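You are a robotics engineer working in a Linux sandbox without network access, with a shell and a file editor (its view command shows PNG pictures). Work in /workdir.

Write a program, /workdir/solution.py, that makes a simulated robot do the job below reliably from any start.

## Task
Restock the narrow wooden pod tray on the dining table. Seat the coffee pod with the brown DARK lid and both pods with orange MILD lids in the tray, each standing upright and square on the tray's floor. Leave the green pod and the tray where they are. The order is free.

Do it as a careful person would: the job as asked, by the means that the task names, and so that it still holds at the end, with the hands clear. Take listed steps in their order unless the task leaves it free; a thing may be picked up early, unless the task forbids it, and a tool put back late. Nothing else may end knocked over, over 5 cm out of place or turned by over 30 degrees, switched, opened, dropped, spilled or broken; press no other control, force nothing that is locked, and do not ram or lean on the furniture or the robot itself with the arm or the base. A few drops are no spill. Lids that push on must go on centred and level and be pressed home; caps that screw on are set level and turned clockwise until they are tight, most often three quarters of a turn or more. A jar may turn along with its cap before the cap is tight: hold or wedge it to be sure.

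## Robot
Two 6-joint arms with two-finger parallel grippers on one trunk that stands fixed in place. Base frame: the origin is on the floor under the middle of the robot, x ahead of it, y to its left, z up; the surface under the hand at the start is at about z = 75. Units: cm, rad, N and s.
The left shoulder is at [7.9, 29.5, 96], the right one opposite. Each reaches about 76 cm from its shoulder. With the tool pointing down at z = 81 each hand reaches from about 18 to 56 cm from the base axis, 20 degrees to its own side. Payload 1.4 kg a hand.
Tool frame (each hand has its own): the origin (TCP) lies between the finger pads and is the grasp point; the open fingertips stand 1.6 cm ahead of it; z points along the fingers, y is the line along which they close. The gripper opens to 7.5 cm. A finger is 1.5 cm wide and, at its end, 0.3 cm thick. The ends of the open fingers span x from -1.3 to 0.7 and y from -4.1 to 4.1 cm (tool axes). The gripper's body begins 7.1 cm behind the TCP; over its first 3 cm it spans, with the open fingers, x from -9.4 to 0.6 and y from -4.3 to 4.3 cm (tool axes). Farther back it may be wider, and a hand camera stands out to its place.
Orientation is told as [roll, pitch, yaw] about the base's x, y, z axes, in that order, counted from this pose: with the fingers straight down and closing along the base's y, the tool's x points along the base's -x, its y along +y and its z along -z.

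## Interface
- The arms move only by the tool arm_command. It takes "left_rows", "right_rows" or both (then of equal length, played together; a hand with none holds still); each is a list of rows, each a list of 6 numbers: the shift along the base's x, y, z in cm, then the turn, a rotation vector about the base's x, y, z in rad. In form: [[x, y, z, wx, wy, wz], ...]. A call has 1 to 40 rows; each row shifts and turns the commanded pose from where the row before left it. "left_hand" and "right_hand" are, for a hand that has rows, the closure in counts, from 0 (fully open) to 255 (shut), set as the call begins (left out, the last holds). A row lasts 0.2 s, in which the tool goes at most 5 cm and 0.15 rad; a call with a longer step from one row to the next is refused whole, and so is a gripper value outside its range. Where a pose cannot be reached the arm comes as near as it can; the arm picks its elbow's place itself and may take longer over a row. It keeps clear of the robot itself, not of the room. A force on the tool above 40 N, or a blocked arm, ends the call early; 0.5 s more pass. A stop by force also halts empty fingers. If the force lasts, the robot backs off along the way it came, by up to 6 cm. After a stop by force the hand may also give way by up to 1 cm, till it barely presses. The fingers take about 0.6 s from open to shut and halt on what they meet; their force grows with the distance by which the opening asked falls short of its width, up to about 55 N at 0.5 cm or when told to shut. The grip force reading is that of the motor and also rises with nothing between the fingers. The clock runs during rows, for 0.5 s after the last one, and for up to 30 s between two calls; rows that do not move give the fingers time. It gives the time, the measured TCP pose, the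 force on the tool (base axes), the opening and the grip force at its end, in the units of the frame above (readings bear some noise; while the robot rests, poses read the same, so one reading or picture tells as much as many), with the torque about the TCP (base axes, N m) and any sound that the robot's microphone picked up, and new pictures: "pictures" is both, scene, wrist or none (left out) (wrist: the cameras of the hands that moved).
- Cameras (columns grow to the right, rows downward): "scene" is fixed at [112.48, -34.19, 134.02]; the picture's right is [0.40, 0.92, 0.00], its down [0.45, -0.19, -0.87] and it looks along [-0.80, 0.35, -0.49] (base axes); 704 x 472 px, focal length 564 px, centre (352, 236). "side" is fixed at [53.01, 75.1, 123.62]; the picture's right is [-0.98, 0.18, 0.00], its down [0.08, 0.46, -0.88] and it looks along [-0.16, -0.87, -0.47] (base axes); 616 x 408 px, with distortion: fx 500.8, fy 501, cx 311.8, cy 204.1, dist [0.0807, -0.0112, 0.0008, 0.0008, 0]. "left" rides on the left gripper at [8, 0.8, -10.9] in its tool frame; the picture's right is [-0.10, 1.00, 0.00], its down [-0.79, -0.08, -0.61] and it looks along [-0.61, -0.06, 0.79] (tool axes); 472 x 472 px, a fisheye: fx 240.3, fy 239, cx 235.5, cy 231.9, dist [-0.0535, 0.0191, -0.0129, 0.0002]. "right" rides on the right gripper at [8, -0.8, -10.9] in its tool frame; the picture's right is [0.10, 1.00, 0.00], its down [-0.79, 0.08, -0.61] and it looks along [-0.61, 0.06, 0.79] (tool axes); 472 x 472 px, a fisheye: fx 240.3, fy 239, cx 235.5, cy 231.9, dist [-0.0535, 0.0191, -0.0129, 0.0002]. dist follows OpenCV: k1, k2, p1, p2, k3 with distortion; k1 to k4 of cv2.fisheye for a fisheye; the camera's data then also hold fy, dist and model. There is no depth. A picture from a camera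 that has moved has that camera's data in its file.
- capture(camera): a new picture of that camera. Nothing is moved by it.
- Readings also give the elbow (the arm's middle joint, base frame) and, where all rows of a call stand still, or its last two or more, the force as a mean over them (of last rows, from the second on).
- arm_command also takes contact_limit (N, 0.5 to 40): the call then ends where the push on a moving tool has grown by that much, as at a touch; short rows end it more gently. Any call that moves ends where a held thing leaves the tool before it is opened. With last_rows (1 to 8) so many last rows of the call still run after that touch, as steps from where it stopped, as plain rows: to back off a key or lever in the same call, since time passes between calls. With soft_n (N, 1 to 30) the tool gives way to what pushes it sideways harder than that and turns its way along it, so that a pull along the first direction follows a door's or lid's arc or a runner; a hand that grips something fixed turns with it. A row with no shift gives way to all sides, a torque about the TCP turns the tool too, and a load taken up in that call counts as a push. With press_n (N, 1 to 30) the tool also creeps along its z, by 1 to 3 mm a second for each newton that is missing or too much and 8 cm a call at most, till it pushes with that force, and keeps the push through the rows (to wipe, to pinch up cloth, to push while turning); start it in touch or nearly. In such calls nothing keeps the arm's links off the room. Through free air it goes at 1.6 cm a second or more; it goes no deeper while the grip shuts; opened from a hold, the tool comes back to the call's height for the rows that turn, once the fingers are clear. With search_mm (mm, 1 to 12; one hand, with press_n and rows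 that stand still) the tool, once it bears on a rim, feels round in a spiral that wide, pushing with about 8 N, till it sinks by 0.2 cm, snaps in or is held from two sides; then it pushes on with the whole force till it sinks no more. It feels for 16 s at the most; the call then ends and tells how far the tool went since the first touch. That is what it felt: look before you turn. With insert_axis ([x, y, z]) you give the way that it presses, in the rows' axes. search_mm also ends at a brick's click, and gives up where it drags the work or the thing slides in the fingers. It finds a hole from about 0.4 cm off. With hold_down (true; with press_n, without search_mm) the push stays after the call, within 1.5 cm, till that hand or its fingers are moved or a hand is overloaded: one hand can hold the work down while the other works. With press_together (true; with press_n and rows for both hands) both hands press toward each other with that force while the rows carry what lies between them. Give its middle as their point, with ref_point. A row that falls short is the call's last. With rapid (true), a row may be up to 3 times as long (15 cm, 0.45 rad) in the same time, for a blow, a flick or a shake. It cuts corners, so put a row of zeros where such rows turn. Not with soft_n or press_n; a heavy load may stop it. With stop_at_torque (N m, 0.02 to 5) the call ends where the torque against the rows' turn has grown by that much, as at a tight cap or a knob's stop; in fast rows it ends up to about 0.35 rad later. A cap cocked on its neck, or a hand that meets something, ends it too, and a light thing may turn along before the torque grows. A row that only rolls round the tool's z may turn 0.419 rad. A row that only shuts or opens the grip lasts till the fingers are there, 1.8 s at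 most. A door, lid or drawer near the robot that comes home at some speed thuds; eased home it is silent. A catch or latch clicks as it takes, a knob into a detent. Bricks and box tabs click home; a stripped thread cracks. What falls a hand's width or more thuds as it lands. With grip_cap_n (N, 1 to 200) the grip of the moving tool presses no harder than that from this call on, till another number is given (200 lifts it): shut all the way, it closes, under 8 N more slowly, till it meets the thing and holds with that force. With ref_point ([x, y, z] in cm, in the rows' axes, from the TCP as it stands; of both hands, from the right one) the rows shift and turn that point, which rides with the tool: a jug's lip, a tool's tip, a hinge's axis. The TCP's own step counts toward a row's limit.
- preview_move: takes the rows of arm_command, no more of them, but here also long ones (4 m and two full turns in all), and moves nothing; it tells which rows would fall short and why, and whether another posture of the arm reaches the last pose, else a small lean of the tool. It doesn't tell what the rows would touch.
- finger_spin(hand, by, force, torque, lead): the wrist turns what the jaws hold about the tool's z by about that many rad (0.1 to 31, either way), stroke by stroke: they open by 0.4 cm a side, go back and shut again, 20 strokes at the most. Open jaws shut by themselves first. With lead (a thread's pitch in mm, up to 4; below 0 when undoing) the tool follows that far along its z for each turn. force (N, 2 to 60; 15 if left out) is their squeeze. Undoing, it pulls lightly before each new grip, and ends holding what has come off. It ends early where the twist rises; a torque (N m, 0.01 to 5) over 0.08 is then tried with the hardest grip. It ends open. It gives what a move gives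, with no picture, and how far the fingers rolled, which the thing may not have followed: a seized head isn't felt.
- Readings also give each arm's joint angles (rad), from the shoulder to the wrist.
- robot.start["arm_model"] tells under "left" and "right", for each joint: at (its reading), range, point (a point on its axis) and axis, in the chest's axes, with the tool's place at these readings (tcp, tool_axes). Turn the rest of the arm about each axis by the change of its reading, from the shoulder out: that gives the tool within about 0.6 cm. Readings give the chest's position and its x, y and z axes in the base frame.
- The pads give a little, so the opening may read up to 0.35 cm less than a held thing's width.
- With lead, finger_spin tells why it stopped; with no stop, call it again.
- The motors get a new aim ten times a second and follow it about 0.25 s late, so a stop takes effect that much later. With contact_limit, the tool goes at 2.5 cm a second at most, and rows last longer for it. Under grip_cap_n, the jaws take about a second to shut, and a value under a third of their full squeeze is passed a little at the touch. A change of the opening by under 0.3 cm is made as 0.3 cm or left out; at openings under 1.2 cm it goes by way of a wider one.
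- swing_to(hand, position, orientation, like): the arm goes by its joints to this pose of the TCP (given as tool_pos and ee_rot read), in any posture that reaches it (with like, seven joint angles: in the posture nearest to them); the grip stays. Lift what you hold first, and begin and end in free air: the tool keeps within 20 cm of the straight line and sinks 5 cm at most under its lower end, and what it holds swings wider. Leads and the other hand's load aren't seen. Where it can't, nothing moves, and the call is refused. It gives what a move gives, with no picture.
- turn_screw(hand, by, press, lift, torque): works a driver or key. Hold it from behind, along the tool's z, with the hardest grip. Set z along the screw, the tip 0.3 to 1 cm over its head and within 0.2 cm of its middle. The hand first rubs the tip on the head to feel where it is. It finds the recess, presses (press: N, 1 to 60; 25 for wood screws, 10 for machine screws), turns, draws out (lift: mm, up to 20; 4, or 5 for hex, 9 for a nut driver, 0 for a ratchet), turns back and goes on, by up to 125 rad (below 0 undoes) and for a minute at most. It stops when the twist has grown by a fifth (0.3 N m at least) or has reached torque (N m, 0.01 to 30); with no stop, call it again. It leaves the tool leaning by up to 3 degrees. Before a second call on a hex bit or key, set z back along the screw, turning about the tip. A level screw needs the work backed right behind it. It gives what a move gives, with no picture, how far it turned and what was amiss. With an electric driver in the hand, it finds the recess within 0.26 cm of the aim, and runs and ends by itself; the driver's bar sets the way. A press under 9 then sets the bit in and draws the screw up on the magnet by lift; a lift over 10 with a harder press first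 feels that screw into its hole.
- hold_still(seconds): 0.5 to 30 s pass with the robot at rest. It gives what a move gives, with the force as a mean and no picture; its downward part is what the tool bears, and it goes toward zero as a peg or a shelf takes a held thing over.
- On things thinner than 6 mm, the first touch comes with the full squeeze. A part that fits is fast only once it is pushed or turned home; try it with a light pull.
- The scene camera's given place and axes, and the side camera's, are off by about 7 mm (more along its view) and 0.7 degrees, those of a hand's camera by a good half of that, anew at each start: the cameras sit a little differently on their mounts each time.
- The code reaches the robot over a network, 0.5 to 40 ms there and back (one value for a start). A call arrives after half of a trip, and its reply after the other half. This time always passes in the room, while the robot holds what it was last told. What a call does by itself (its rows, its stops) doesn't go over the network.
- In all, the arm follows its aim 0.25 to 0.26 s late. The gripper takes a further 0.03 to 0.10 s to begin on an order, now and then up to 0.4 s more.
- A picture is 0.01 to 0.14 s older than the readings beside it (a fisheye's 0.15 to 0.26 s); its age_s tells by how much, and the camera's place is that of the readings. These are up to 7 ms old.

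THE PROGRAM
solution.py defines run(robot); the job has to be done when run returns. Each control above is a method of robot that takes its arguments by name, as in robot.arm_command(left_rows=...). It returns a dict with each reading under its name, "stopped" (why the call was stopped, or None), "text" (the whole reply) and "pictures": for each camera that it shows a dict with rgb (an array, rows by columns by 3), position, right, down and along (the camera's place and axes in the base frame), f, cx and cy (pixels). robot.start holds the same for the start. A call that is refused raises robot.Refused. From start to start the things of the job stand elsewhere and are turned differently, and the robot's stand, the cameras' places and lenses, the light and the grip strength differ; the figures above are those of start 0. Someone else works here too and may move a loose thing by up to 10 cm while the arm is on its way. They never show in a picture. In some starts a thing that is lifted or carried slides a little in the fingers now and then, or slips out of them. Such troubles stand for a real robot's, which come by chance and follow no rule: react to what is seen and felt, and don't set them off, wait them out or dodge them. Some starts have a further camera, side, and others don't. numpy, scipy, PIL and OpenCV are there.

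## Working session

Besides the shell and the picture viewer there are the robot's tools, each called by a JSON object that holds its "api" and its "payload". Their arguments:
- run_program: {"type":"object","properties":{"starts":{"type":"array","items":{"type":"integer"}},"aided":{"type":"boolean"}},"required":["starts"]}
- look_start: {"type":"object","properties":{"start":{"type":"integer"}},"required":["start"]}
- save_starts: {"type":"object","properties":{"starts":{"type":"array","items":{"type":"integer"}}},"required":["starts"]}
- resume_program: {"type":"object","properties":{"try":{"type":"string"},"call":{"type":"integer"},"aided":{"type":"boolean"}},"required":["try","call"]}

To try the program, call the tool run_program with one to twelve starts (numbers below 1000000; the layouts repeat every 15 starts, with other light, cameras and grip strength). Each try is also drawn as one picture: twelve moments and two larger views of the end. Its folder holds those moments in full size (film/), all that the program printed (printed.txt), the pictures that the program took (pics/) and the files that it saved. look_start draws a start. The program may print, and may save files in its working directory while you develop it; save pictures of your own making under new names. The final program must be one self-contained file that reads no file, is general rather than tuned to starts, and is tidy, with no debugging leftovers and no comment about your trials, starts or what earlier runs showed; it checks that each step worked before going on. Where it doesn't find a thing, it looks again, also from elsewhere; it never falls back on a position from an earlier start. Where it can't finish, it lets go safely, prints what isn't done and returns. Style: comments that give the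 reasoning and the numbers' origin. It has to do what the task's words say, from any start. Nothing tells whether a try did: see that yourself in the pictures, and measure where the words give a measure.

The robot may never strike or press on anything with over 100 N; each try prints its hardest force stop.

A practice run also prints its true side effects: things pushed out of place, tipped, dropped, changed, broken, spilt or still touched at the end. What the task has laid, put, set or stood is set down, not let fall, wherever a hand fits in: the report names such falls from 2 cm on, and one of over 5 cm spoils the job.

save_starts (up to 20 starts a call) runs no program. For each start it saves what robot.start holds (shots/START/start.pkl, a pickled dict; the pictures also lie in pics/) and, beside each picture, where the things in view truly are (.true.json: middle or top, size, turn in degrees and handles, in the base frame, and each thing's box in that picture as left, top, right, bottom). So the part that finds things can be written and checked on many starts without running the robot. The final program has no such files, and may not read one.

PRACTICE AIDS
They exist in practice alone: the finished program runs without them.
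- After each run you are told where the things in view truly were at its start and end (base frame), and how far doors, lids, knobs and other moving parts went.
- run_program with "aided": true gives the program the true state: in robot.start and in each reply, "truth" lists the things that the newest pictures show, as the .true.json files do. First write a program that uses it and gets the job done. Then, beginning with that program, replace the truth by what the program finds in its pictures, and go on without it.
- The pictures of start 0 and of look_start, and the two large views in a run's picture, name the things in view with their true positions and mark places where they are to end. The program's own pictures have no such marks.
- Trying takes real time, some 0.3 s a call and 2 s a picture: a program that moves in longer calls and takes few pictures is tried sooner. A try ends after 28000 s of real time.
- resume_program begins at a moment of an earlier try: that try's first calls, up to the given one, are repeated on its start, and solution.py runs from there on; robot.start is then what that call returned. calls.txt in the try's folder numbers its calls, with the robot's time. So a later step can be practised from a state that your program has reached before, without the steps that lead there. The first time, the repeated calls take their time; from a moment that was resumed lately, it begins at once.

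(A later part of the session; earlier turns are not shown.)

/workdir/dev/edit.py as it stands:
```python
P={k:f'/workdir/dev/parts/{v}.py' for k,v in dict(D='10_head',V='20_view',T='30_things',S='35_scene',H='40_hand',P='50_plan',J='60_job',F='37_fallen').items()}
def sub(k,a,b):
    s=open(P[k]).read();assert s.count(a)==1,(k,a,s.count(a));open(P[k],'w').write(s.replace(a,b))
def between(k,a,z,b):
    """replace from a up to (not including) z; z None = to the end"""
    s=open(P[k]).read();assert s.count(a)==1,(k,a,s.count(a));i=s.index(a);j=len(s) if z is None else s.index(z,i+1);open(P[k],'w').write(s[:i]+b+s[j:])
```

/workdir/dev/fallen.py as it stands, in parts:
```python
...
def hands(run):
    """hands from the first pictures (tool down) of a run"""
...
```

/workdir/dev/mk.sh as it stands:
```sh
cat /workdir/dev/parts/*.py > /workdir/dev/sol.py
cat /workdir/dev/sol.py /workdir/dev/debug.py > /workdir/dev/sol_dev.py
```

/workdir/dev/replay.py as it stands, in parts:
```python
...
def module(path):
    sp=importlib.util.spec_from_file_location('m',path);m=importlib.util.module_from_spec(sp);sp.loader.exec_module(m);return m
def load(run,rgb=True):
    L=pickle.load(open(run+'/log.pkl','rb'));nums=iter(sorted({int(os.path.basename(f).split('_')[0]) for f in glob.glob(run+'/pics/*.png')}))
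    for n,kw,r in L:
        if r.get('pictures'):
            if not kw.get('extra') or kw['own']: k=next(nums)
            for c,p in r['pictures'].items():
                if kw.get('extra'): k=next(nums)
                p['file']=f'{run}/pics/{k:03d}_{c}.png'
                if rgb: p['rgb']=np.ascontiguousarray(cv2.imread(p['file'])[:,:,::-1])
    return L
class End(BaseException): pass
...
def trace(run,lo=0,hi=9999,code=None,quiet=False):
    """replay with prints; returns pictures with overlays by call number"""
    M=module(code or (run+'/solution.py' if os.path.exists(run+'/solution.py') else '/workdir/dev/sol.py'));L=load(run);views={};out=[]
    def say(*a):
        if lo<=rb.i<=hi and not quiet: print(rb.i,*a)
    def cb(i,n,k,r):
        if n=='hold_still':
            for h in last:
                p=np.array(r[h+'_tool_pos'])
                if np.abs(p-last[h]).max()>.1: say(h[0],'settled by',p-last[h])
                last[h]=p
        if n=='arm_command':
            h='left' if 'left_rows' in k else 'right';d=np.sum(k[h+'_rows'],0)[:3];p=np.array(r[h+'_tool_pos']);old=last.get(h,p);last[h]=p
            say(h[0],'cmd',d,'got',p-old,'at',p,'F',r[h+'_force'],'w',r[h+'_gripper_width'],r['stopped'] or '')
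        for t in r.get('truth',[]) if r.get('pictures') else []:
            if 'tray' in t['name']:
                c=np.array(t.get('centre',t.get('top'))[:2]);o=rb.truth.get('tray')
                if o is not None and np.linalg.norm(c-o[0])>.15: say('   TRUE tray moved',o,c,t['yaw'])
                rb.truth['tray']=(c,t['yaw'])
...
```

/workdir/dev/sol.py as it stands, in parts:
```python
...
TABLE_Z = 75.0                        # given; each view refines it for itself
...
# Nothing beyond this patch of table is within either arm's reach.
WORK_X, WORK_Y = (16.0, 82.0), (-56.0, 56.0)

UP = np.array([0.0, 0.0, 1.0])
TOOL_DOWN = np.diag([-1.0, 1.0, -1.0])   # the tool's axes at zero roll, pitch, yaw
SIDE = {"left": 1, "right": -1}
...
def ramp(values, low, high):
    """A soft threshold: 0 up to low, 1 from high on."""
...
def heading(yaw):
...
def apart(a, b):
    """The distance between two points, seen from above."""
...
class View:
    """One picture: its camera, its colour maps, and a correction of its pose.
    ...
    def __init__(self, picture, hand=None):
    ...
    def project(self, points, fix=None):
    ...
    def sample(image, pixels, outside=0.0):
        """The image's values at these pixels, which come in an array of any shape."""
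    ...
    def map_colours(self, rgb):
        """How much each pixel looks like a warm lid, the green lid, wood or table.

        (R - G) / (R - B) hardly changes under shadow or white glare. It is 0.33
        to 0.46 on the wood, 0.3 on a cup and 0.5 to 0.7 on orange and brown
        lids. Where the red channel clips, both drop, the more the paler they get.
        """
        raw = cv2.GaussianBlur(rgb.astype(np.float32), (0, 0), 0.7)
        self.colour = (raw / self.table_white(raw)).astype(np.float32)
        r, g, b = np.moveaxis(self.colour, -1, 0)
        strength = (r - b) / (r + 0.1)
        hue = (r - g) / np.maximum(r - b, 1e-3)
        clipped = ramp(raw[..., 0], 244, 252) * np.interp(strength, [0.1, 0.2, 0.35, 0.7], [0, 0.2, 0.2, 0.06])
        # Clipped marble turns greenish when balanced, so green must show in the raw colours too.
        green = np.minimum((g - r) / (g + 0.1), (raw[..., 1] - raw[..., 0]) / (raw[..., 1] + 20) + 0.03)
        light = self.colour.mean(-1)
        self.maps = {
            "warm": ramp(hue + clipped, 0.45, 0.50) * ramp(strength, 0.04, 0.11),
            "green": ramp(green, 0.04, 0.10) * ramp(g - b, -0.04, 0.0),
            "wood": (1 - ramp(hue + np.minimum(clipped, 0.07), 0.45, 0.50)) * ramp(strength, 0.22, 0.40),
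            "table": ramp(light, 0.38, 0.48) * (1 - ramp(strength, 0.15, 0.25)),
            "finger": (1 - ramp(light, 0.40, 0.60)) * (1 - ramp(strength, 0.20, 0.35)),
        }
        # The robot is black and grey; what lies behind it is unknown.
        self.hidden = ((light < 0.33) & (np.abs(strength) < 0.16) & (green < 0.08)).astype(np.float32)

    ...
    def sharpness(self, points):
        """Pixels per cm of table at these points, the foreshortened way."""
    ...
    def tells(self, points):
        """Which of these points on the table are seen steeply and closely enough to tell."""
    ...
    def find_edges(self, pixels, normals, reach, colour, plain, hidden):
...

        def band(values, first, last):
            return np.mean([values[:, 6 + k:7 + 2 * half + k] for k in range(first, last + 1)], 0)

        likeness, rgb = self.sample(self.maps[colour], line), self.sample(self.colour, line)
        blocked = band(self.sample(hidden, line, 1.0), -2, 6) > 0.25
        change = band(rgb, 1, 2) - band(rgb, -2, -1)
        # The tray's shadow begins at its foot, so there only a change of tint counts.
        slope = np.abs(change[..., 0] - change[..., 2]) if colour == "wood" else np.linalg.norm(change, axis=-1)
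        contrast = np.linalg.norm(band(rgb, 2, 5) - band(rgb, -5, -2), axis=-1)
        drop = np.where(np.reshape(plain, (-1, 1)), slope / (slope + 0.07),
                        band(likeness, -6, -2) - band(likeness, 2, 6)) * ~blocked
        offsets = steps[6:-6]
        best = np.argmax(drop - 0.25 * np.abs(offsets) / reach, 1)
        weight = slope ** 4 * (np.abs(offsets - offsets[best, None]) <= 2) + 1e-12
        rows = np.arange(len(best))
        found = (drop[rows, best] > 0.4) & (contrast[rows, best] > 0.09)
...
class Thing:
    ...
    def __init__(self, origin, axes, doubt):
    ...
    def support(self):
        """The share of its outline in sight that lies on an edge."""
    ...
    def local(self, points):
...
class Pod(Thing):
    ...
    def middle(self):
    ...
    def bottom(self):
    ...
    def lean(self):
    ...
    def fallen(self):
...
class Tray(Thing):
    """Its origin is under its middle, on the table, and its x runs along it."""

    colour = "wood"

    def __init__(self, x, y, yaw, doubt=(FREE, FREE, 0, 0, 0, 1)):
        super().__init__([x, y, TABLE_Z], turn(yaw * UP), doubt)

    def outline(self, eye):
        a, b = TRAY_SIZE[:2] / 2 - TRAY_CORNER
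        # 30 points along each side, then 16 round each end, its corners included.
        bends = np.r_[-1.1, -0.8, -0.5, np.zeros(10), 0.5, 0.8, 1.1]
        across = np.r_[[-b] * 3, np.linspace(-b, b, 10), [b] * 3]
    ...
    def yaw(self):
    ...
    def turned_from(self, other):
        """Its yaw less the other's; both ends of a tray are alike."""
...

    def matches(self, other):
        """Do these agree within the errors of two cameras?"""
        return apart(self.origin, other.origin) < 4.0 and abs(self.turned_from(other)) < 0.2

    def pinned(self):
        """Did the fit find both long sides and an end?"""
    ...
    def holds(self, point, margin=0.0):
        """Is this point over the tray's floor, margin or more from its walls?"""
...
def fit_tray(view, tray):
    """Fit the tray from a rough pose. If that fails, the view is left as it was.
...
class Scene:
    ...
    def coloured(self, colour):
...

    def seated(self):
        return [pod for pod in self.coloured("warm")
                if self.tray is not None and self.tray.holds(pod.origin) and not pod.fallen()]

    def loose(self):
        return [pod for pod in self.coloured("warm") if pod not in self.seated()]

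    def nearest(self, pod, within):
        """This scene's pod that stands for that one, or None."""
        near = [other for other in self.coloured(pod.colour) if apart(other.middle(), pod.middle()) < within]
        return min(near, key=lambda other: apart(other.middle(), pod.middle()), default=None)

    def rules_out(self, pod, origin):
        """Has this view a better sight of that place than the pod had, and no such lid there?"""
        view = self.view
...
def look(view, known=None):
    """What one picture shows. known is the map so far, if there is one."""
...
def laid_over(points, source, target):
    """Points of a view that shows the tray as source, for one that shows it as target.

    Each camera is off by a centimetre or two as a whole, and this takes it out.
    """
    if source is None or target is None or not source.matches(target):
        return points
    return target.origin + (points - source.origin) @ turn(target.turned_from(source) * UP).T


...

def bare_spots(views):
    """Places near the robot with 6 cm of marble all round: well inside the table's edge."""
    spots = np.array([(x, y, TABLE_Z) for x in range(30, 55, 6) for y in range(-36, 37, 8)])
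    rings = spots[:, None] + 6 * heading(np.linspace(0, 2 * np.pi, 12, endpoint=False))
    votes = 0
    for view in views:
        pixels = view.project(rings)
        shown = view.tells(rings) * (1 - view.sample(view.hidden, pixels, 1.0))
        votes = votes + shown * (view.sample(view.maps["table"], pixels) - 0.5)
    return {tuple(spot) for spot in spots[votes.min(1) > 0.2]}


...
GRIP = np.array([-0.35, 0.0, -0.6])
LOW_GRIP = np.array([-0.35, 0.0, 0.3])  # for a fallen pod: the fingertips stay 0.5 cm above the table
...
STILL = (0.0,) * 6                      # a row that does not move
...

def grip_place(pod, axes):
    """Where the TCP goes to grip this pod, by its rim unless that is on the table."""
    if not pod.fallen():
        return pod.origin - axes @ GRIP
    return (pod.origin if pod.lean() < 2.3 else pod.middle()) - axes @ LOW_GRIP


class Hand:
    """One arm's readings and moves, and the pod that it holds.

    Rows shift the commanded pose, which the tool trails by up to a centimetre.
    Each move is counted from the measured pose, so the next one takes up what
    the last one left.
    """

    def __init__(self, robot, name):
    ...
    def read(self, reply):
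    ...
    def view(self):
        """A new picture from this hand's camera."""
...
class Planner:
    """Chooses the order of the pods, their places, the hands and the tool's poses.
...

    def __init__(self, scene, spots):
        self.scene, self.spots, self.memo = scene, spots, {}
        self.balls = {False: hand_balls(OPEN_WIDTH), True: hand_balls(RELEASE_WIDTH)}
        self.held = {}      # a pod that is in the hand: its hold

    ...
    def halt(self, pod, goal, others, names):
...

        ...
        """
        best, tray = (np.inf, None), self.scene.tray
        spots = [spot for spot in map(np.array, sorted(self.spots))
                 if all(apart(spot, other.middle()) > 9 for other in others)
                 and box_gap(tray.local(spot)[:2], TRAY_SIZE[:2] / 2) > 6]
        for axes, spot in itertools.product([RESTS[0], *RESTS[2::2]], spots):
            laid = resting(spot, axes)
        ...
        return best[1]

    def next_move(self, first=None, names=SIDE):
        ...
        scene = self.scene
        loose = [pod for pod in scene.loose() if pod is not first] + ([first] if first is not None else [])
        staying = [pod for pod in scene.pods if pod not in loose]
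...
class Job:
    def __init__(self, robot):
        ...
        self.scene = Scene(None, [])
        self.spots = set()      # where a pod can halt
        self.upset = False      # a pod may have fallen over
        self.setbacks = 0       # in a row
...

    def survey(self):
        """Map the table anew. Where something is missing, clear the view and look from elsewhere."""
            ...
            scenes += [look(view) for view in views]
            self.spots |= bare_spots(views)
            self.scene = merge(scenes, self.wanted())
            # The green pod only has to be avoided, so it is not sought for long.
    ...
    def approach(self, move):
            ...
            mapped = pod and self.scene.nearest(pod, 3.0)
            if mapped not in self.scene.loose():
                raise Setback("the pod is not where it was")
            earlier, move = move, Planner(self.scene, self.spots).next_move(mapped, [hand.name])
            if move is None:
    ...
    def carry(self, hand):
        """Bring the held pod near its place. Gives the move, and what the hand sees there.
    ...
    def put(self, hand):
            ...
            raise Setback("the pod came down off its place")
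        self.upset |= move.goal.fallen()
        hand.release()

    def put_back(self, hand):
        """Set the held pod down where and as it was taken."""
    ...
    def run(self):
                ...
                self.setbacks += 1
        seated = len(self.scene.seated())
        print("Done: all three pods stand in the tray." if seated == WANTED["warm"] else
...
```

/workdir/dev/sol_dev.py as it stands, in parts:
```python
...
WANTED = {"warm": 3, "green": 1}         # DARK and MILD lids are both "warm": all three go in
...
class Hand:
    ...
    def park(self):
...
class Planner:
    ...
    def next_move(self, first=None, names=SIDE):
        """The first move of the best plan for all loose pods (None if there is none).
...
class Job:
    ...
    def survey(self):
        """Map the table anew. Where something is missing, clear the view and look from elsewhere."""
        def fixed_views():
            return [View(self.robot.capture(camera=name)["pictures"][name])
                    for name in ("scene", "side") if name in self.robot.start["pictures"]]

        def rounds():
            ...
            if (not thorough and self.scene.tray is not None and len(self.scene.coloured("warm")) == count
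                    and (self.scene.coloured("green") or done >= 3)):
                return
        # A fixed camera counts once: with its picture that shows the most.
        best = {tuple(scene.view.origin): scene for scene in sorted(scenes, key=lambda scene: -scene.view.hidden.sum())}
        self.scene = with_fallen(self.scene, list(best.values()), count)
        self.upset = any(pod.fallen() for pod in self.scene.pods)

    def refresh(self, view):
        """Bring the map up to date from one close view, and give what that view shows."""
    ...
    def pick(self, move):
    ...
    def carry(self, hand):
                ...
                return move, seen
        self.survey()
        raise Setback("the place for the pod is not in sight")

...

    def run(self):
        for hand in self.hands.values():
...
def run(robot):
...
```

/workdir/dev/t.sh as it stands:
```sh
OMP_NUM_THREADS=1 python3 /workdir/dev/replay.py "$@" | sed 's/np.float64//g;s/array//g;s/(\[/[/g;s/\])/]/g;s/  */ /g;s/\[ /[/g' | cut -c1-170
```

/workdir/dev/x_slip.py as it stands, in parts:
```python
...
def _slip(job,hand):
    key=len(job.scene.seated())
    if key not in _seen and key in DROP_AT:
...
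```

View /workdir/dev/m0.png

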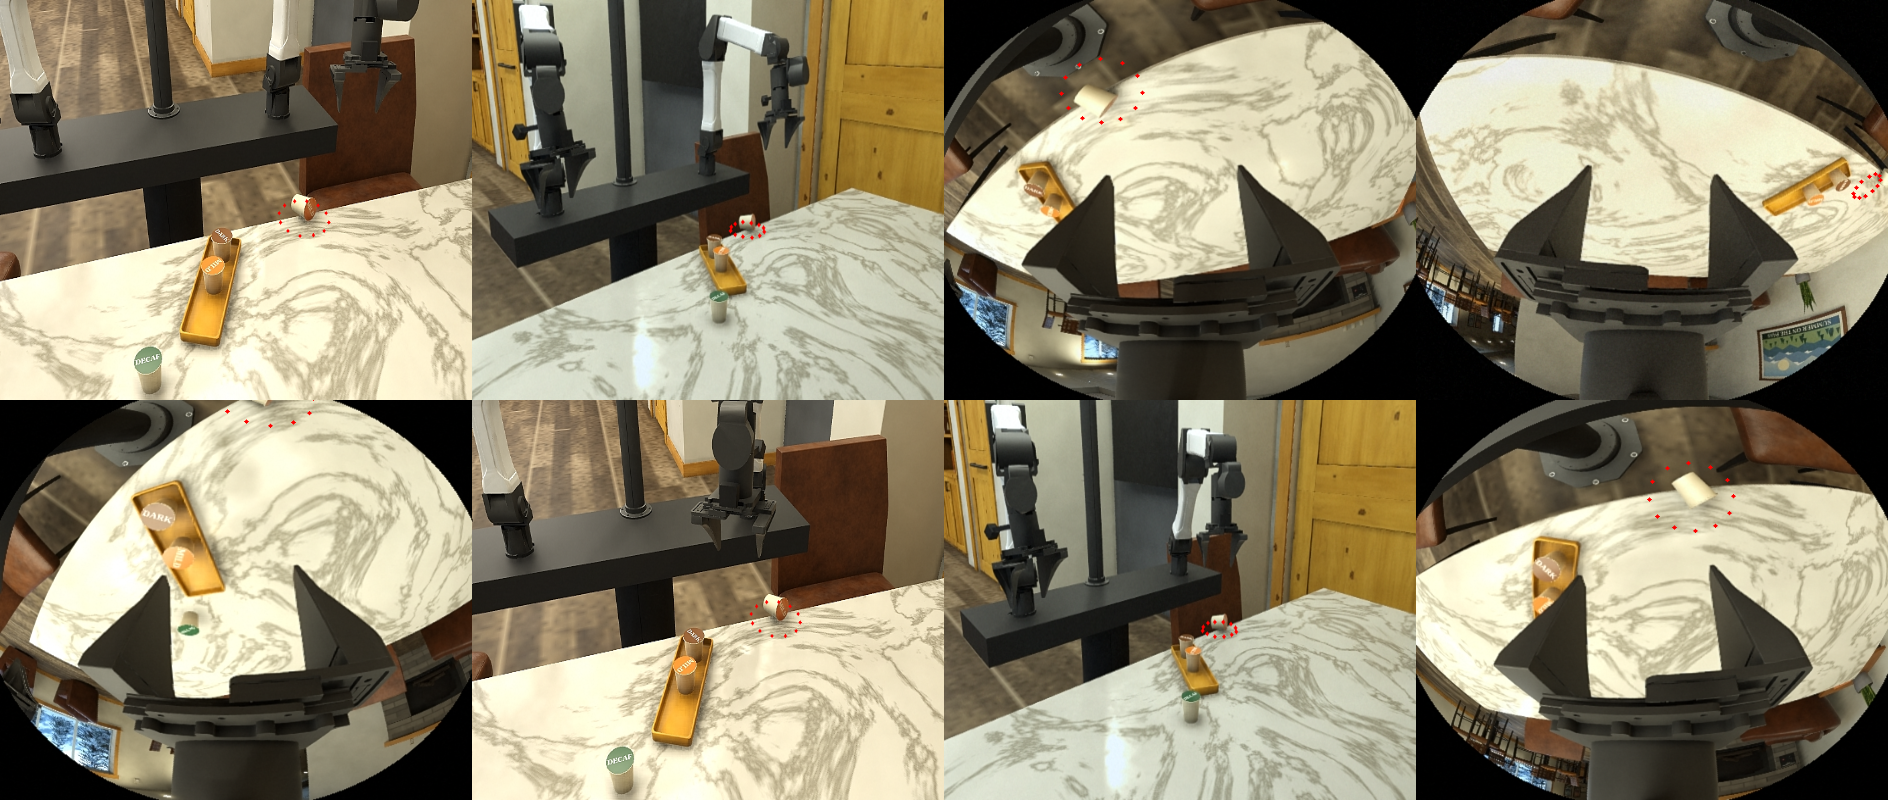

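```bash
cd /workdir && cp dev/sol.py dev/sol_013.py && python3 - <<'EOF'
import sys; sys.path.insert(0,'dev')
from edit import *
between('S','def bare_spots(views):',None,'''def bareness(view):
    """This view's votes for marble in twelve directions round each of the SPOTS.

    They look 8 cm out, so that a pod which rolls a little stays on the table.
    """
    rings = SPOTS[:, None] + 8 * heading(np.linspace(0, 2 * np.pi, 12, endpoint=False))
    pixels = view.project(rings)
    weight = view.tells(rings) * view.sharpness(rings) ** 2 * (1 - view.sample(view.hidden, pixels, 1.0))
    return weight * (view.sample(view.maps["table"], pixels) - 0.6)
''')
sub('D','''WORK_X, WORK_Y = (16.0, 82.0), (-56.0, 56.0)
''','''WORK_X, WORK_Y = (16.0, 82.0), (-56.0, 56.0)
# Where a pod could be set down for a new grip, if the table proves to be bare there.
SPOTS = np.array([(x, y, TABLE_Z) for x in range(32, 57, 6) for y in range(-36, 37, 8)])
''')
sub('P','''        spots = [spot for spot in map(np.array, sorted(self.spots))
                 if all(apart(spot, other.middle()) > 9 for other in others)
''','''        spots = [spot for spot in self.spots if all(apart(spot, other.middle()) > 9 for other in others)
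''')
sub('J','''        self.spots = set()      # where a pod can halt
''','''        self.bareness = np.zeros((len(SPOTS), 1))
''')
sub('J','''            self.spots |= bare_spots(views)
''','''            self.bareness = self.bareness + sum(map(bareness, views))
''')
sub('J','''    def survey(self):''','''    def planner(self):
        return Planner(self.scene, SPOTS[self.bareness.min(1) > 2])     # 2 is one fair view's vote

    def survey(self):''')
s=open(P['J']).read().replace('Planner(self.scene, self.spots)','self.planner()');open(P['J'],'w').write(s)
sub('V','''            "table": ramp(light''','''            "tinted": ramp(strength, 0.22, 0.40),       # takes in shaded wood, which turns as red as a lid
            "table": ramp(light''')
sub('V','''if colour == "wood" else''','''if colour == "tinted" else''')
sub('T','''    colour = "wood"
''','''    colour = "tinted"
''')
EOF
sh dev/mk.sh; cat > dev/tshots.py <<'EOF'
import sys,pickle,glob,json;sys.path.insert(0,'/workdir/dev')
import numpy as np
from replay import module
from multiprocessing import Pool
M=module(sys.argv[1])
class R: pass
def one(s):
    d=pickle.load(open(f'/workdir/shots/{s}/start.pkl','rb'));r=R();r.start=d;H={n:M.Hand(r,n) for n in M.SIDE}
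    T=[t for f in glob.glob(f'/workdir/shots/{s}/pics/*.true.json') for t in json.load(open(f))['things']]
    tr=next(t for t in T if 'tray' in t['name']);c=np.array(tr.get('centre',tr.get('top')));out=[]
    for k,p in d['pictures'].items():
        sc=M.look(M.View(p,H.get(k)))
        out.append((k,None if sc.tray is None else (M.apart(sc.tray.origin,c),abs((np.degrees(sc.tray.yaw())-tr['yaw']+90)%180-90),sc.tray.support())))
    return out
with Pool(2) as p: res=[x for r in p.map(one,range(20)) for x in r]
for k in ('scene','side','left','right'):
    A=np.array([e for c,e in res if c==k and e]);print(k,len(A),'median',np.median(A,0).round(2),'max',A.max(0).round(1))
EOF
export OMP_NUM_THREADS=1; python3 dev/tshots.py dev/sol_013.py; python3 dev/tshots.py dev/sol.py
```

```text
scene 20 median [0.92 0.24 1.  ] max [2.1 0.5 1. ]
side 20 median [0.85 0.3  1.  ] max [2.9 0.5 1. ]
left 20 median [1.03 2.29 1.  ] max [3.  6.3 1. ]
right 18 median [1.47 2.11 1.  ] max [5.6 7.  1. ]
scene 20 median [0.91 0.24 1.  ] max [2.1 0.5 1. ]
side 20 median [0.86 0.29 1.  ] max [2.9 0.5 1. ]
left 20 median [1.03 2.29 1.  ] max [3.  6.4 1. ]
right 18 median [1.47 2.11 1.  ] max [5.6 7.  1. ]
```

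```bash
cd /workdir && sed -i "s|M=module(code or (run|M=module(code or os.environ.get('CODE') or (run|" dev/replay.py && CODE=dev/sol.py sh dev/t.sh runs/014_start30 50 999 | grep -v "WholePod" | head -40; cat > /tmp/a.py <<'EOF'
import sys;sys.path.insert(0,'dev')
from replay import *
O,L,views=trace('runs/014_start30',0,-1);M=module('dev/sol.py')
for i in (55,58,77,96,103,106,109,110,113):
    v=views[i][0];c=v.colour;v.maps['tinted']=M.ramp((c[...,0]-c[...,2])/(c[...,0]+.1),.22,.4);v.__class__=M.View;v.fix=v.expected=np.array([.035,-.05,0]);v.doubt=np.array([.035,.035,.3])
    t=M.Tray(44.9,2.5,np.radians(-26));r=M.fit_tray(v,t)
    print(i,r is not None,t.origin,np.degrees(t.yaw()).round(),t.support().round(2),t.on_edge[:60].reshape(2,-1).sum(1),t.on_edge[60:].reshape(2,-1).sum(1),v.fix*[57,57,1])
EOF
OMP_NUM_THREADS=1 python3 /tmp/a.py
```

```text
55 True [45.    2.52 75.  ] -23.0 0.71 [25  8] [7 0] [ 2.32 -3.5  -0.05]
58 False [45.09  2.33 75.  ] -23.0 0.96 [28  4] [4 8] [ 2.   -2.85  0.  ]
77 True [45.22  2.18 75.  ] -23.0 1.0 [22  6] [7 0] [ 2.07 -3.51 -0.05]
96 False [44.81  1.66 75.  ] -23.0 0.88 [14  0] [7 0] [ 2.   -2.85  0.  ]
103 True [45.33  2.17 75.  ] -23.0 0.73 [23  8] [6 0] [ 2.23 -3.47 -0.06]
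106 True [45.29  2.41 75.  ] -23.0 0.73 [28  9] [5 2] [ 2.38 -3.46 -0.08]
109 False [45.32  2.64 75.  ] -23.0 1.0 [30  5] [ 6 16] [ 2.   -2.85  0.  ]
110 False [45.31  2.63 75.  ] -23.0 1.0 [30  5] [ 6 16] [ 2.   -2.85  0.  ]
113 True [44.65  1.63 75.  ] -23.0 0.94 [10 10] [14  0] [ 2.04 -2.94  0.04]
```

```bash
cd /workdir && python3 - <<'EOF'
import sys; sys.path.insert(0,'dev')
from edit import *
between('T','    def pinned(self):','    def holds(self','''    def pinned(self):
        """Did the fit find three of its four walls? Pods may well cover the fourth."""
        walls = np.add.reduceat(self.on_edge.astype(int), [0, 30, 60, 76])
        return self.support() > 0.7 and np.sort(walls)[1] >= 4 and walls.sum() >= 24

''')
EOF
sh dev/mk.sh; CODE=dev/sol.py sh dev/t.sh runs/014_start30 0 999 | tail -5;  OMP_NUM_THREADS=1 python3 dev/tshots.py dev/sol.py
```

```text
8 look 4 fix [0.37 0.3 0.21] tray ([43.87, 2.93], 154, (0.84)) w[43.85 2.93] g[58.99 -11.46]
8 look 6 fix [-0.33 0.15 0.06] tray ([47.71, 2.88], 159, (1.0)) w[40.45 5.71] w[47.85 3.06]
8 look 8 fix [1.15 -0.4 -0.08] tray ([40.46, 3.97], 161, (1.0)) w[33.02 6.67] w[40.5 3.98]
8 plan None
8 PRINT Done: all three pods stand in the tray.
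scene 20 median [0.91 0.24 1.  ] max [2.1 0.5 1. ]
side 20 median [0.86 0.29 1.  ] max [2.9 0.5 1. ]
left 20 median [1.03 2.29 1.  ] max [3.  6.4 1. ]
right 20 median [1.34 1.76 1.  ] max [5.6 7.  1. ]
```

```bash
cd /workdir && python3 - <<'EOF'
import sys; sys.path.insert(0,'dev')
from edit import *
between('T','    def matches(self, other):','    def pinned','''    def matches(self, other):
        """Do these agree within the errors of two cameras? 6 degrees of a hand's are 6 cm across the table."""
        return apart(self.origin, other.origin) < 8.0 and abs(self.turned_from(other)) < 0.22

''')
between('S','    def seated(self):','    def nearest','')
sub('S','Each camera is off by a centimetre or two as a whole','Each camera is off by some centimetres as a whole')
sub('P','''    def __init__(self, scene, spots):
        self.scene, self.spots, self.memo = scene, spots, {}
''','''    def __init__(self, scene, loose, spots):
        self.scene, self.loose, self.spots, self.memo = scene, loose, spots, {}
''')
sub('P','for pod in scene.loose() if','for pod in self.loose if')
sub('J','''        self.upset = False ''','''        self.seats = []         # where pods were set down, from the tray's middle
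        self.upset = False ''')
between('J','    def planner(self):','    def survey','''    def seated(self):
        """The pods that stand in the tray where a hand has set one down. One that fell in is set anew."""
        tray = self.scene.tray
        return [pod for pod in self.scene.coloured("warm")
                if tray is not None and tray.holds(pod.origin) and not pod.fallen()
                and any(apart(pod.origin, tray.origin + seat) < 2.5 for seat in self.seats)]

    def loose(self):
        return [pod for pod in self.scene.coloured("warm") if pod not in self.seated()]

    def planner(self):
        return Planner(self.scene, self.loose(), SPOTS[self.bareness.min(1) > 2])    # 2 is one fair view's vote

''')
sub('J','if mapped not in self.scene.loose():','if mapped not in self.loose():')
sub('J','len(self.scene.seated())','len(self.seated())')
sub('J','''        self.upset |= move.goal.fallen()
''','''        self.upset |= move.goal.fallen()
        if move.seats:
            self.seats.append(move.goal.origin - self.scene.tray.origin)
''')
between('H','def grip_place(pod, axes):','class Hand:','''def grip_place(pod, axes):
    """Where the TCP goes to grip this pod, by its rim unless that is on the table."""
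    if not pod.fallen():
        return pod.origin - axes @ GRIP
    # One that lies in the tray is taken with the very tips, which then just clear the wall.
    tips = 0.7 * ramp(pod.bottom() - TABLE_Z, 0.15, 0.35)
    return (pod.origin if pod.lean() < 2.3 else pod.middle()) - axes @ (LOW_GRIP + [0, 0, tips])


''')
s=open('dev/x_slip.py').read()
s=s.replace('job.scene.seated()','job.seated()')
open('dev/x_slip.py','w').write(s)
EOF
sh dev/mk.sh;  CODE=dev/sol.py sh dev/t.sh runs/014_start30 0 40 | cut -c1-120 | tail -22
cat > dev/x_slip2.py <<'EOF'

# ---- test prelude: let pods fall above the tray, as in a slip
_put=Job.put;_seen=set()
def _truth(robot):
    T={}
    for c in ('scene','side'):
        if c in robot.start['pictures']:
            for t in robot.capture(camera=c).get('truth',[]):
                if 'coffee' in t['name']: T[tuple(t['centre'])]=t['tilt']
    return T
def _slip(job,hand):
    key=len(job.seated())
    if key not in _seen and key in DROP_AT:
        _seen.add(key);raw=job.robot._r;move,seen=job.carry(hand)
        rng=np.random.default_rng(int(abs(raw.start['left_tool_pos'][0])*1000)+key)
        rows=lambda R,**k: raw.arm_command(**{hand.name+'_rows':[list(map(float,r)) for r in R]},**k)
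        T0=_truth(raw)
        d=grip_place(move.goal,hand.axes)-hand.position+np.r_[rng.uniform(-1.5,1.5,2),rng.uniform(3.5,7)]
        R=[[*d/6,0,0,0]]*6
        rows(R+[STILL]*3);rows([STILL]*8,**{hand.name+'_hand':0})
        rows((-np.array(R)).tolist()+[STILL]*2);rows([STILL]*4,**{hand.name+'_hand':255})
        hand.resting=False
        print('dropped:',[(job.scene.tray.local(np.array(c)).round(1).tolist(),t) for c,t in _truth(raw).items() if c not in T0])
    return _put(job,hand)
Job.put=_slip
EOF
(cat dev/sol_dev.py dev/x_slip2.py; echo "DROP_AT=(0,1,2)") > solution.py
```

```text
17 l cmd [13.68 14.21 0.46] got [13.34 14.24 0.99] at [47.66 36.03 98.53] F [-5.2, 0.1, -2.2] w 7.5 
19 look 19 fix [-0.46 -0.82 -0.01] tray ([47.66, 2.19], 159, (1.0)) w[40.32 5.2 ] w[32.53 28.73] g[64.13 -11.1 ]
20 l cmd [-14.66 1.97 -0.53] got [-14.45 1.97 -0.81] at [33.21 38. 97.72] F [3.6, 1.2, 1.2] w 7.5 
21 r cmd [9.16 23.94 0.27] got [9.14 23.89 0.59] at [42.1 -14.11 98.43] F [-8.5, -3.8, -3.5] w 7.5 
25 look 23 fix [0.61 -1.01 -0.16] tray ([43.24, 2.89], 161, (1.0)) w[35.84 5.55] w[43.2 2.88] g[59.89 -9.59]
25 look 24 fix [-0.2 0.12 0.45] tray ([44.03, 2.29], 155, (0.95)) w[36.83 5.92] w[44.06 2.27] g[59.31 -11.84]
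25 look 25 fix [0.34 0.28 0.21] tray ([44. , 2.79], 154, (0.84)) w[43.94 2.83] g[59.11 -11.59]
26 r cmd [-8.1 -7.9 -0.44] got [-7.57 -7.79 -0.68] at [34.53 -21.89 97.76] F [4.9, 1.3, 1.1] w 7.5 
28 look 28 fix [-0.89 -1.11 -0.07] tray ([41.82, 3.66], 160, (1.0)) w[34.58 6.5 ] w[42. 3.71]
29 r cmd [13.47 -14.1 0.24] got [13.14 -14. 0.62] at [47.67 -35.9 98.38] F [-6.5, 0.1, -2.0] w 7.5 
31 look 31 fix [0.01 -0.34 0.07] tray None w[33.59 5.62] w[40.95 2.87] g[57.79 -10.39]
32 r cmd [-14.68 -2.09 -0.38] got [-14.6 -2.29 -0.72] at [33.08 -38.2 97.66] F [3.3, -1.1, 1.6] w 7.5 
32 plan ('left', (1.6), [44.48, 2.78, 80.1 ], [44.43, 2.75, 80.1 ], [-38., 10., -38., 10.])
33 l cmd [-3.42 -9.18 -10. ] got [-3.33 -9.17 -9.87] at [29.83 28.86 87.83] F [-2.3, -0.5, 0.2] w 7.5 
35 look 35 fix [-2.53 -2.22 0.19] tray ([46.81, 3.09], 158, (1.0)) w[39.6 6.09] w[47.08 3.17] w[30.91 -18.82] w[31.9 29.
35 plan ('left', (1.6), [46.73, 3.12, 80.11], [46.49, 3.05, 80.1 ], [-30., 10., -30., 10.])
35 fit WholePod [46.74 3.79 80.1 ] sup 0.91 n 67 lean 0 fix [-1.55 -2.43 0.18]
36 fit WholePod [46.83 3.69 80.1 ] sup 0.93 n 69 lean 0 fix [-1.61 -2.63 0.16]
37 l cmd [1.56 0.61 -4.32] got [1.49 0.48 -4.08] at [31.32 29.34 83.75] F [-1.4, -0.4, 1.7] w 7.5 
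39 fit WholePod [46.97 3.6 80.1 ] sup 0.82 n 61 lean 0 fix [-1.5 -2.87 0.11]
40 l cmd [0.25 -0.23 -3.1 ] got [0.39 -0.09 -3.02] at [31.72 29.24 80.73] F [-0.3, 0.4, 2.5] w 7.5 
END diverged at 49: arm_command ['left_rows', 'left_hand', 'grip_cap_n'] vs arm_command ['left_rows']
```

```bash
cd /workdir && python3 - <<'EOF'
import sys; sys.path.insert(0,'dev')
from edit import *
sub('J','''        """Map the table anew. Where something is missing, clear the view and look from elsewhere."""
''','''        """Map the table anew. Where something is missing, clear the view and look from elsewhere.

        Gives True if it came to looking from everywhere.
        """
''')
sub('J','''or done >= 3)):
                return
''','''or done >= 3)):
                return False
''')
sub('J','''        self.upset = any(pod.fallen() for pod in self.scene.pods)
''','''        self.upset = any(pod.fallen() for pod in self.scene.pods)
        return True
''')
between('J','''        self.survey()
        move = None if giving_up''','    def run(self):','''        searched = self.survey()
        move = None if giving_up else self.planner().next_move()
        if move is not None:
            self.pick(move)
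            return True
        # The last word is with a look from clear hands, and with a full search if a pod is left.
        busy = [hand for hand in self.hands.values() if not hand.parked]
        for hand in busy:
            hand.park()
        self.upset = not searched and len(self.seated()) < WANTED["warm"]
        return bool(busy) or self.upset

''')
EOF
sh dev/mk.sh; (cat dev/sol_dev.py dev/x_slip2.py; echo "DROP_AT=(0,1,2)") > solution.py; python3 -c "import ast;ast.parse(open('solution.py').read())"
```

```text
(no output)
```

{"api": "run_program", "payload": {"starts": [30,31], "aided": true}}

```text
start 30: the program ran to its end; ended at 606 s after 419 calls; force stops 0; side effects: none; picture: runs/015_start30/film.png
truly, at the start (base frame, cm): dark coffee pod middle [39.2, -18.3, 77.3], turned -20.0 degrees; pod tray top [44.9, 2.5, 75.5], turned -26.0 degrees; mild coffee pod middle [41.5, 21.5, 77.3], turned -37.0 degrees; mild coffee pod middle [62.9, 27.3, 77.3], turned 20.0 degrees; pod tray middle [44.9, 2.5, 76.0], turned -26.0 degrees; decaf coffee pod middle [60.0, -11.8, 77.3], turned 90.0 degrees
truly, at the end (base frame, cm): dark coffee pod middle [37.6, 5.8, 77.8], turned -80.0 degrees; pod tray top [44.8, 2.3, 75.5], turned -27.0 degrees; mild coffee pod middle [45.6, 1.8, 77.8], turned -56.0 degrees; mild coffee pod middle [52.2, -1.4, 77.8], turned -39.0 degrees; decaf coffee pod middle [60.0, -11.8, 77.3], turned 90.0 degrees; pod tray middle [44.8, 2.3, 76.0], turned -27.0 degrees
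dropped: [([8.0, 0.1, 2.8], 0)]
Setback: the pod slipped out
Setback: the pod is not where it was
dropped: [([6.7, -0.4, 2.5], 82), ([-1.0, 0.7, 2.8], 0)]
Setback: the pod slipped out
dropped: [([-8.5, 0.8, 2.8], 0)]
Setback: the pod slipped out
Done: all three pods stand in the tray.

start 31: the program ran to its end; ended at 2582 s after 1641 calls; force stops 0; side effects: none; picture: runs/015_start31/film.png
truly, at the start (base frame, cm): dark coffee pod middle [35.0, -27.9, 77.3], turned 159.0 degrees; pod tray top [44.7, 2.8, 75.5], turned -83.0 degrees; mild coffee pod middle [35.3, 16.8, 77.3], turned 88.0 degrees; mild coffee pod middle [55.7, 13.4, 77.3], turned -61.0 degrees; decaf coffee pod middle [46.7, -18.0, 77.3], turned 90.0 degrees; pod tray middle [44.7, 2.8, 76.0], turned -83.0 degrees
truly, at the end (base frame, cm): dark coffee pod middle [44.1, 0.6, 77.5], turned 157.0 degrees; pod tray top [43.4, 2.7, 75.5], turned -98.0 degrees; mild coffee pod middle [44.9, 10.1, 77.8], turned 82.0 degrees; mild coffee pod middle [55.7, 13.4, 77.3], turned -61.0 degrees; decaf coffee pod middle [46.7, -18.0, 77.3], turned 90.0 degrees; pod tray middle [43.4, 2.7, 76.0], turned -98.0 degrees
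dropped: [([-0.8, 1.5, 2.5], 82)]
Setback: the pod slipped out
Setback: the pod slipped out
Setback: the pod has moved
Setback: the left hand met something on its way down
Setback: the left hand met something on its way down
Setback: the pod has moved
Setback: the pod has moved
Setback: the pod has moved
Setback: the pod has moved
Setback: the pod has moved
Setback: the pod has moved
Setback: the pod has moved
Setback: the pod has moved
Setback: the pod has moved
Setback: the pod has moved
Setback: the pod has moved
Setback: the pod has moved
Setback: the pod has moved
Setback: the pod has moved
Setback: the pod has moved
Setback: the pod has moved
Setback: the pod has moved
Setback: the pod has moved
Setback: the pod has moved
Setback: the pod has moved
Setback: the pod has moved
Setback: the pod has moved
Setback: the pod has moved
Setback: the pod has moved
Setback: the pod has moved
Not done: 1 of the three pods were seen standing in the tray.
```

```bash
cd /workdir && python3 dev/lg.py runs/015_start31 28 260 | grep -v " 9[78]\.[0-9]\] \[\| 9[78]\. \] \[" | cut -c1-120 | head -90
```

```text
1634
28       right ('dark', [34.6, -28.1, 86.0], 1)
29 r cmd [11.2 23.2 -0.3] at [46.2 -5.  87.7] [30. 11.] w 4.4  
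31       right ('dark', [46.1, -4.0, 86.4], 1)
34       right ('dark', [43.8, 1.1, 77.5], 82)
35 r cmd [0. 0. 0.] at [46.  -5.  87.5] [30. 11.] w 6.16 44 
36 r cmd [0. 0. 0.] at [46.  -5.  87.5] [30. 11.] w 7.46 0 
71 l cmd [ 10.4 -33.7  -9.4] at [43.6  4.6 88.4] [-90.  50.] w 7.5  
75 l cmd [ 0.  -0.7 -4.4] at [44.   3.7 84.4] [-90.  50.] w 7.5  
78 l cmd [-0.3  0.2 -3.2] at [43.6  3.9 81.2] [-90.  50.] w 7.5  
81 l cmd [ 0.1  0.  -1.8] at [43.6  3.9 79.4] [-90.  50.] w 7.5  
84 l cmd [ 0.2  0.  -1.4] at [43.7  3.9 77.9] [-90.  50.] w 7.5  
87 l cmd [0. 0. 0.] at [43.8  3.8 77.9] [-90.  50.] w 4.8 255 
88 l cmd [ 0.   0.  10.3] at [43.4  4.  87.2] [-90.  49.] w 2.81  
91       left ('dark', [43.9, 0.5, 77.5], 82)
92 l cmd [0. 0. 0.] at [43.4  4.1 87.2] [-90.  49.] w 6.19 44 
93 l cmd [0. 0. 0.] at [43.5  4.  87.3] [-90.  50.] w 7.49 0 
130 l cmd [ 10.6 -34.4  -9.6] at [43.6  3.9 88.3] [-89.  50.] w 7.49  
134 l cmd [ 0.1 -0.6 -4.3] at [44.1  3.  84.3] [-90.  50.] w 7.49  
137 l cmd [-0.4  0.2 -3.1] at [43.7  3.1 81.2] [-90.  50.] w 7.49  
140 l cmd [ 0.1  0.2 -1.8] at [43.8  3.1 79.6] [-90.  50.] w 7.49  
143 l cmd [ 0.1  0.2 -1.6] at [44.   3.1 78.3] [-90.  50.] w 7.5  
146 l cmd [-0.   0.3 -0.4] at [44.   3.1 78.3] [-91.  51.] w 7.5  
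149 l cmd [-0.1  0.3 -0.4] at [44.   3.1 78.3] [-91.  51.] w 7.5  
152 l cmd [-0.1  0.4 -0.4] at [44.1  3.1 78.2] [-90.  51.] w 7.5  
154       left ('dark', [45.2, 0.4, 77.5], 82)
155 l cmd [ 0.  0. 10.] at [43.   4.4 85.4] [-89.  47.] w 7.49  
156 l cmd [0.  0.  2.8] at [43.1  4.4 88.3] [-89.  47.] w 7.49  
157       scene ('dark', [44.3, 0.4, 77.5], 82)
192 l cmd [ 11.2 -34.7  -9.5] at [44.3  3.8 88.4] [-89.  50.] w 7.49  
196 l cmd [-0.2 -0.5 -4.3] at [44.4  3.2 84.4] [-90.  50.] w 7.49  
199 l cmd [-0.3 -0.  -3.2] at [44.1  3.2 81.1] [-90.  50.] w 7.49  
202 l cmd [ 0.   0.  -1.7] at [44.1  3.1 79.5] [-90.  50.] w 7.49  
205 l cmd [ 0.1  0.1 -1.5] at [44.4  2.9 78.5] [-90.  51.] w 7.49  
208 l cmd [-0.2  0.3 -0.6] at [44.4  2.9 78.5] [-90.  51.] w 7.49  
211 l cmd [-0.3  0.4 -0.6] at [44.2  2.9 78.4] [-90.  51.] w 7.49  
214 l cmd [ 0.   0.5 -0.5] at [44.4  3.  78.4] [-90.  51.] w 7.49  
217 l cmd [-0.1  0.5 -0.5] at [44.5  3.1 78.3] [-90.  51.] w 7.49  
218 l cmd [ 1.  -2.   2.6] at [44.5  2.9 78.5] [-89.  47.] w 7.49  
219 l cmd [0.  0.  9.7] at [44.1  3.1 86.8] [-89.  45.] w 7.49  
220       scene ('dark', [44.3, 0.5, 77.5], 82)
256 l cmd [ 11.2 -34.4  -9.4] at [44.3  4.  88.5] [-89.  50.] w 7.49  
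260 l cmd [-0.2 -0.6 -4.5] at [44.3  3.3 84.3] [-90.  50.] w 7.49  
```

View /workdir/runs/015_start31/film.png

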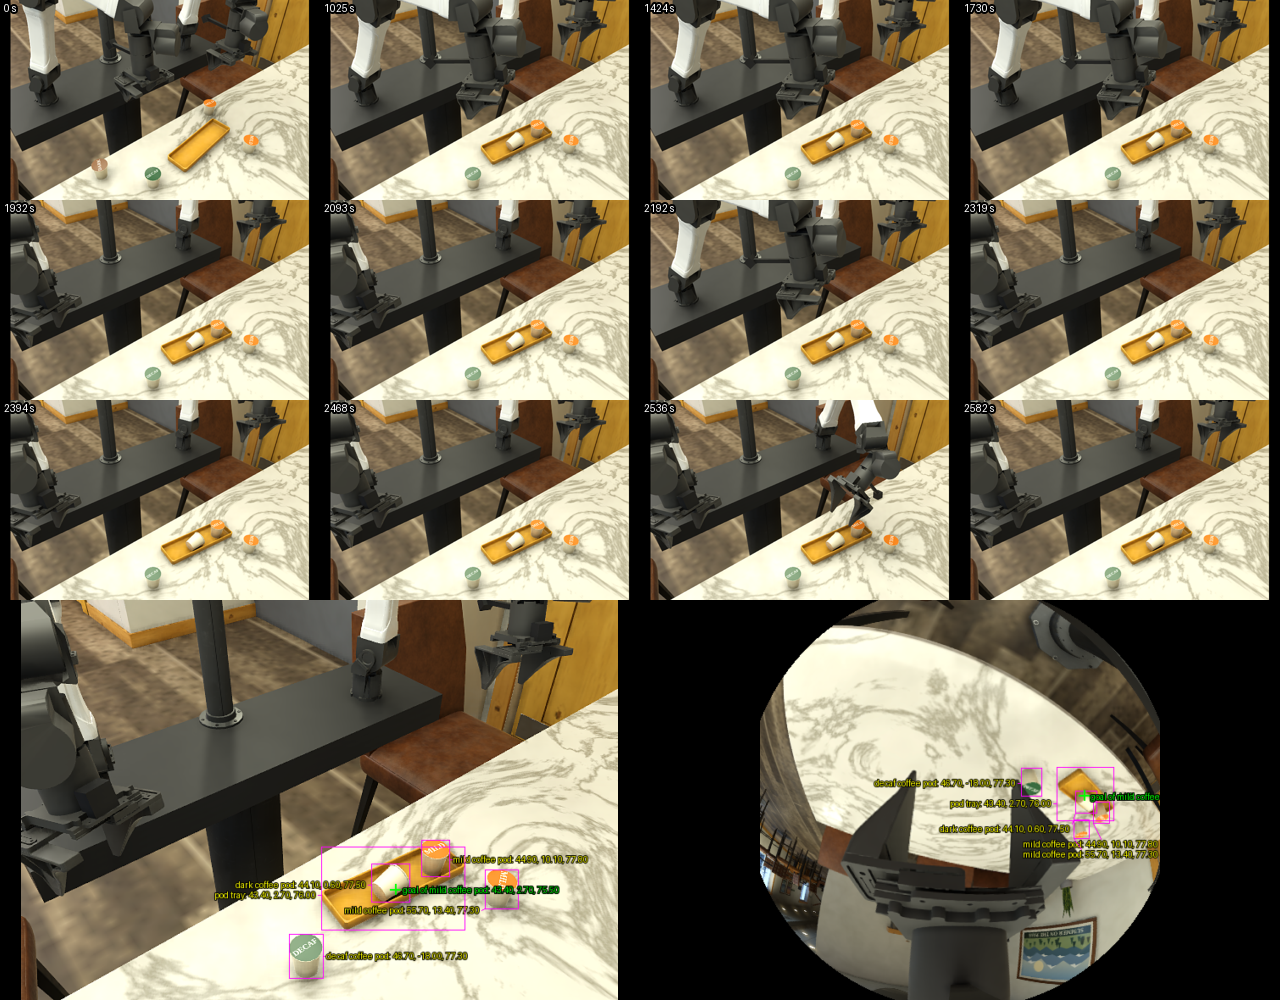

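```bash
cd /workdir && cp runs/015_start31/solution.py /tmp/s15.py && python3 - <<'EOF'
s=open('/tmp/s15.py').read();s=s[:s.index('# ---- test prelude')]
s+='''
_put=Job.put;_seen=set()
def _slip(job,hand):
    key=len(job.seated())
    if key not in _seen:
        _seen.add(key);job.carry(hand);hand.resting=False
    return _put(job,hand)
Job.put=_slip
'''
open('/tmp/s15.py','w').write(s)
s=open('dev/replay.py').read()
s=s.replace("        if n=='hold_still':\n","        if i>max(hi,int(os.environ.get('UPTO',9999))): raise End('enough')\n        if n=='hold_still':\n")
s=s.replace("def load(run,rgb=True):","class Lazy(dict):\n    def __missing__(s,k):\n        if k!='rgb': raise KeyError(k)\n        return np.ascontiguousarray(cv2.imread(s['file'])[:,:,::-1])\ndef load(run,rgb=True):")
s=s.replace("if rgb: p['rgb']=np.ascontiguousarray(cv2.imread(p['file'])[:,:,::-1])","r['pictures'][c]=Lazy(p)")
open('dev/replay.py','w').write(s)
EOF
python3 - <<'EOF'
import pickle,glob,os
L=pickle.load(open('/workdir/runs/015_start31/log.pkl','rb'))
print(sum(1 for n,k,r in L if r.get('pictures')),len({os.path.basename(f).split('_')[0] for f in glob.glob('/workdir/runs/015_start31/pics/*.png')}))
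print([ (i,k['camera']) for i,(n,k,r) in enumerate(L[:45]) if n=='capture']);print(sorted(os.listdir('/workdir/runs/015_start31/pics'))[1:60:2])
EOF
```

```text
716 720
[(3, 'scene'), (4, 'side'), (6, 'left'), (8, 'right'), (11, 'right'), (12, 'right'), (15, 'right'), (18, 'right'), (21, 'right'), (24, 'right'), (28, 'right'), (31, 'right'), (34, 'right'), (37, 'scene'), (38, 'side'), (39, 'left'), (41, 'right'), (43, 'scene'), (44, 'side')]
['000_left.png', '000_right.png', '000_scene.png', '000_side.png', '004_scene.png', '005_side.png', '007_left.png', '009_right.png', '013_right.png', '014_right.png', '018_right.png', '021_right.png', '025_right.png', '028_right.png', '033_right.png', '037_right.png', '038_scene.png', '039_side.png', '046_scene.png', '047_side.png', '050_right.png', '053_scene.png', '054_side.png', '055_left.png', '057_right.png', '060_scene.png', '061_side.png', '063_right.png', '067_left.png', '068_scene.png']
```

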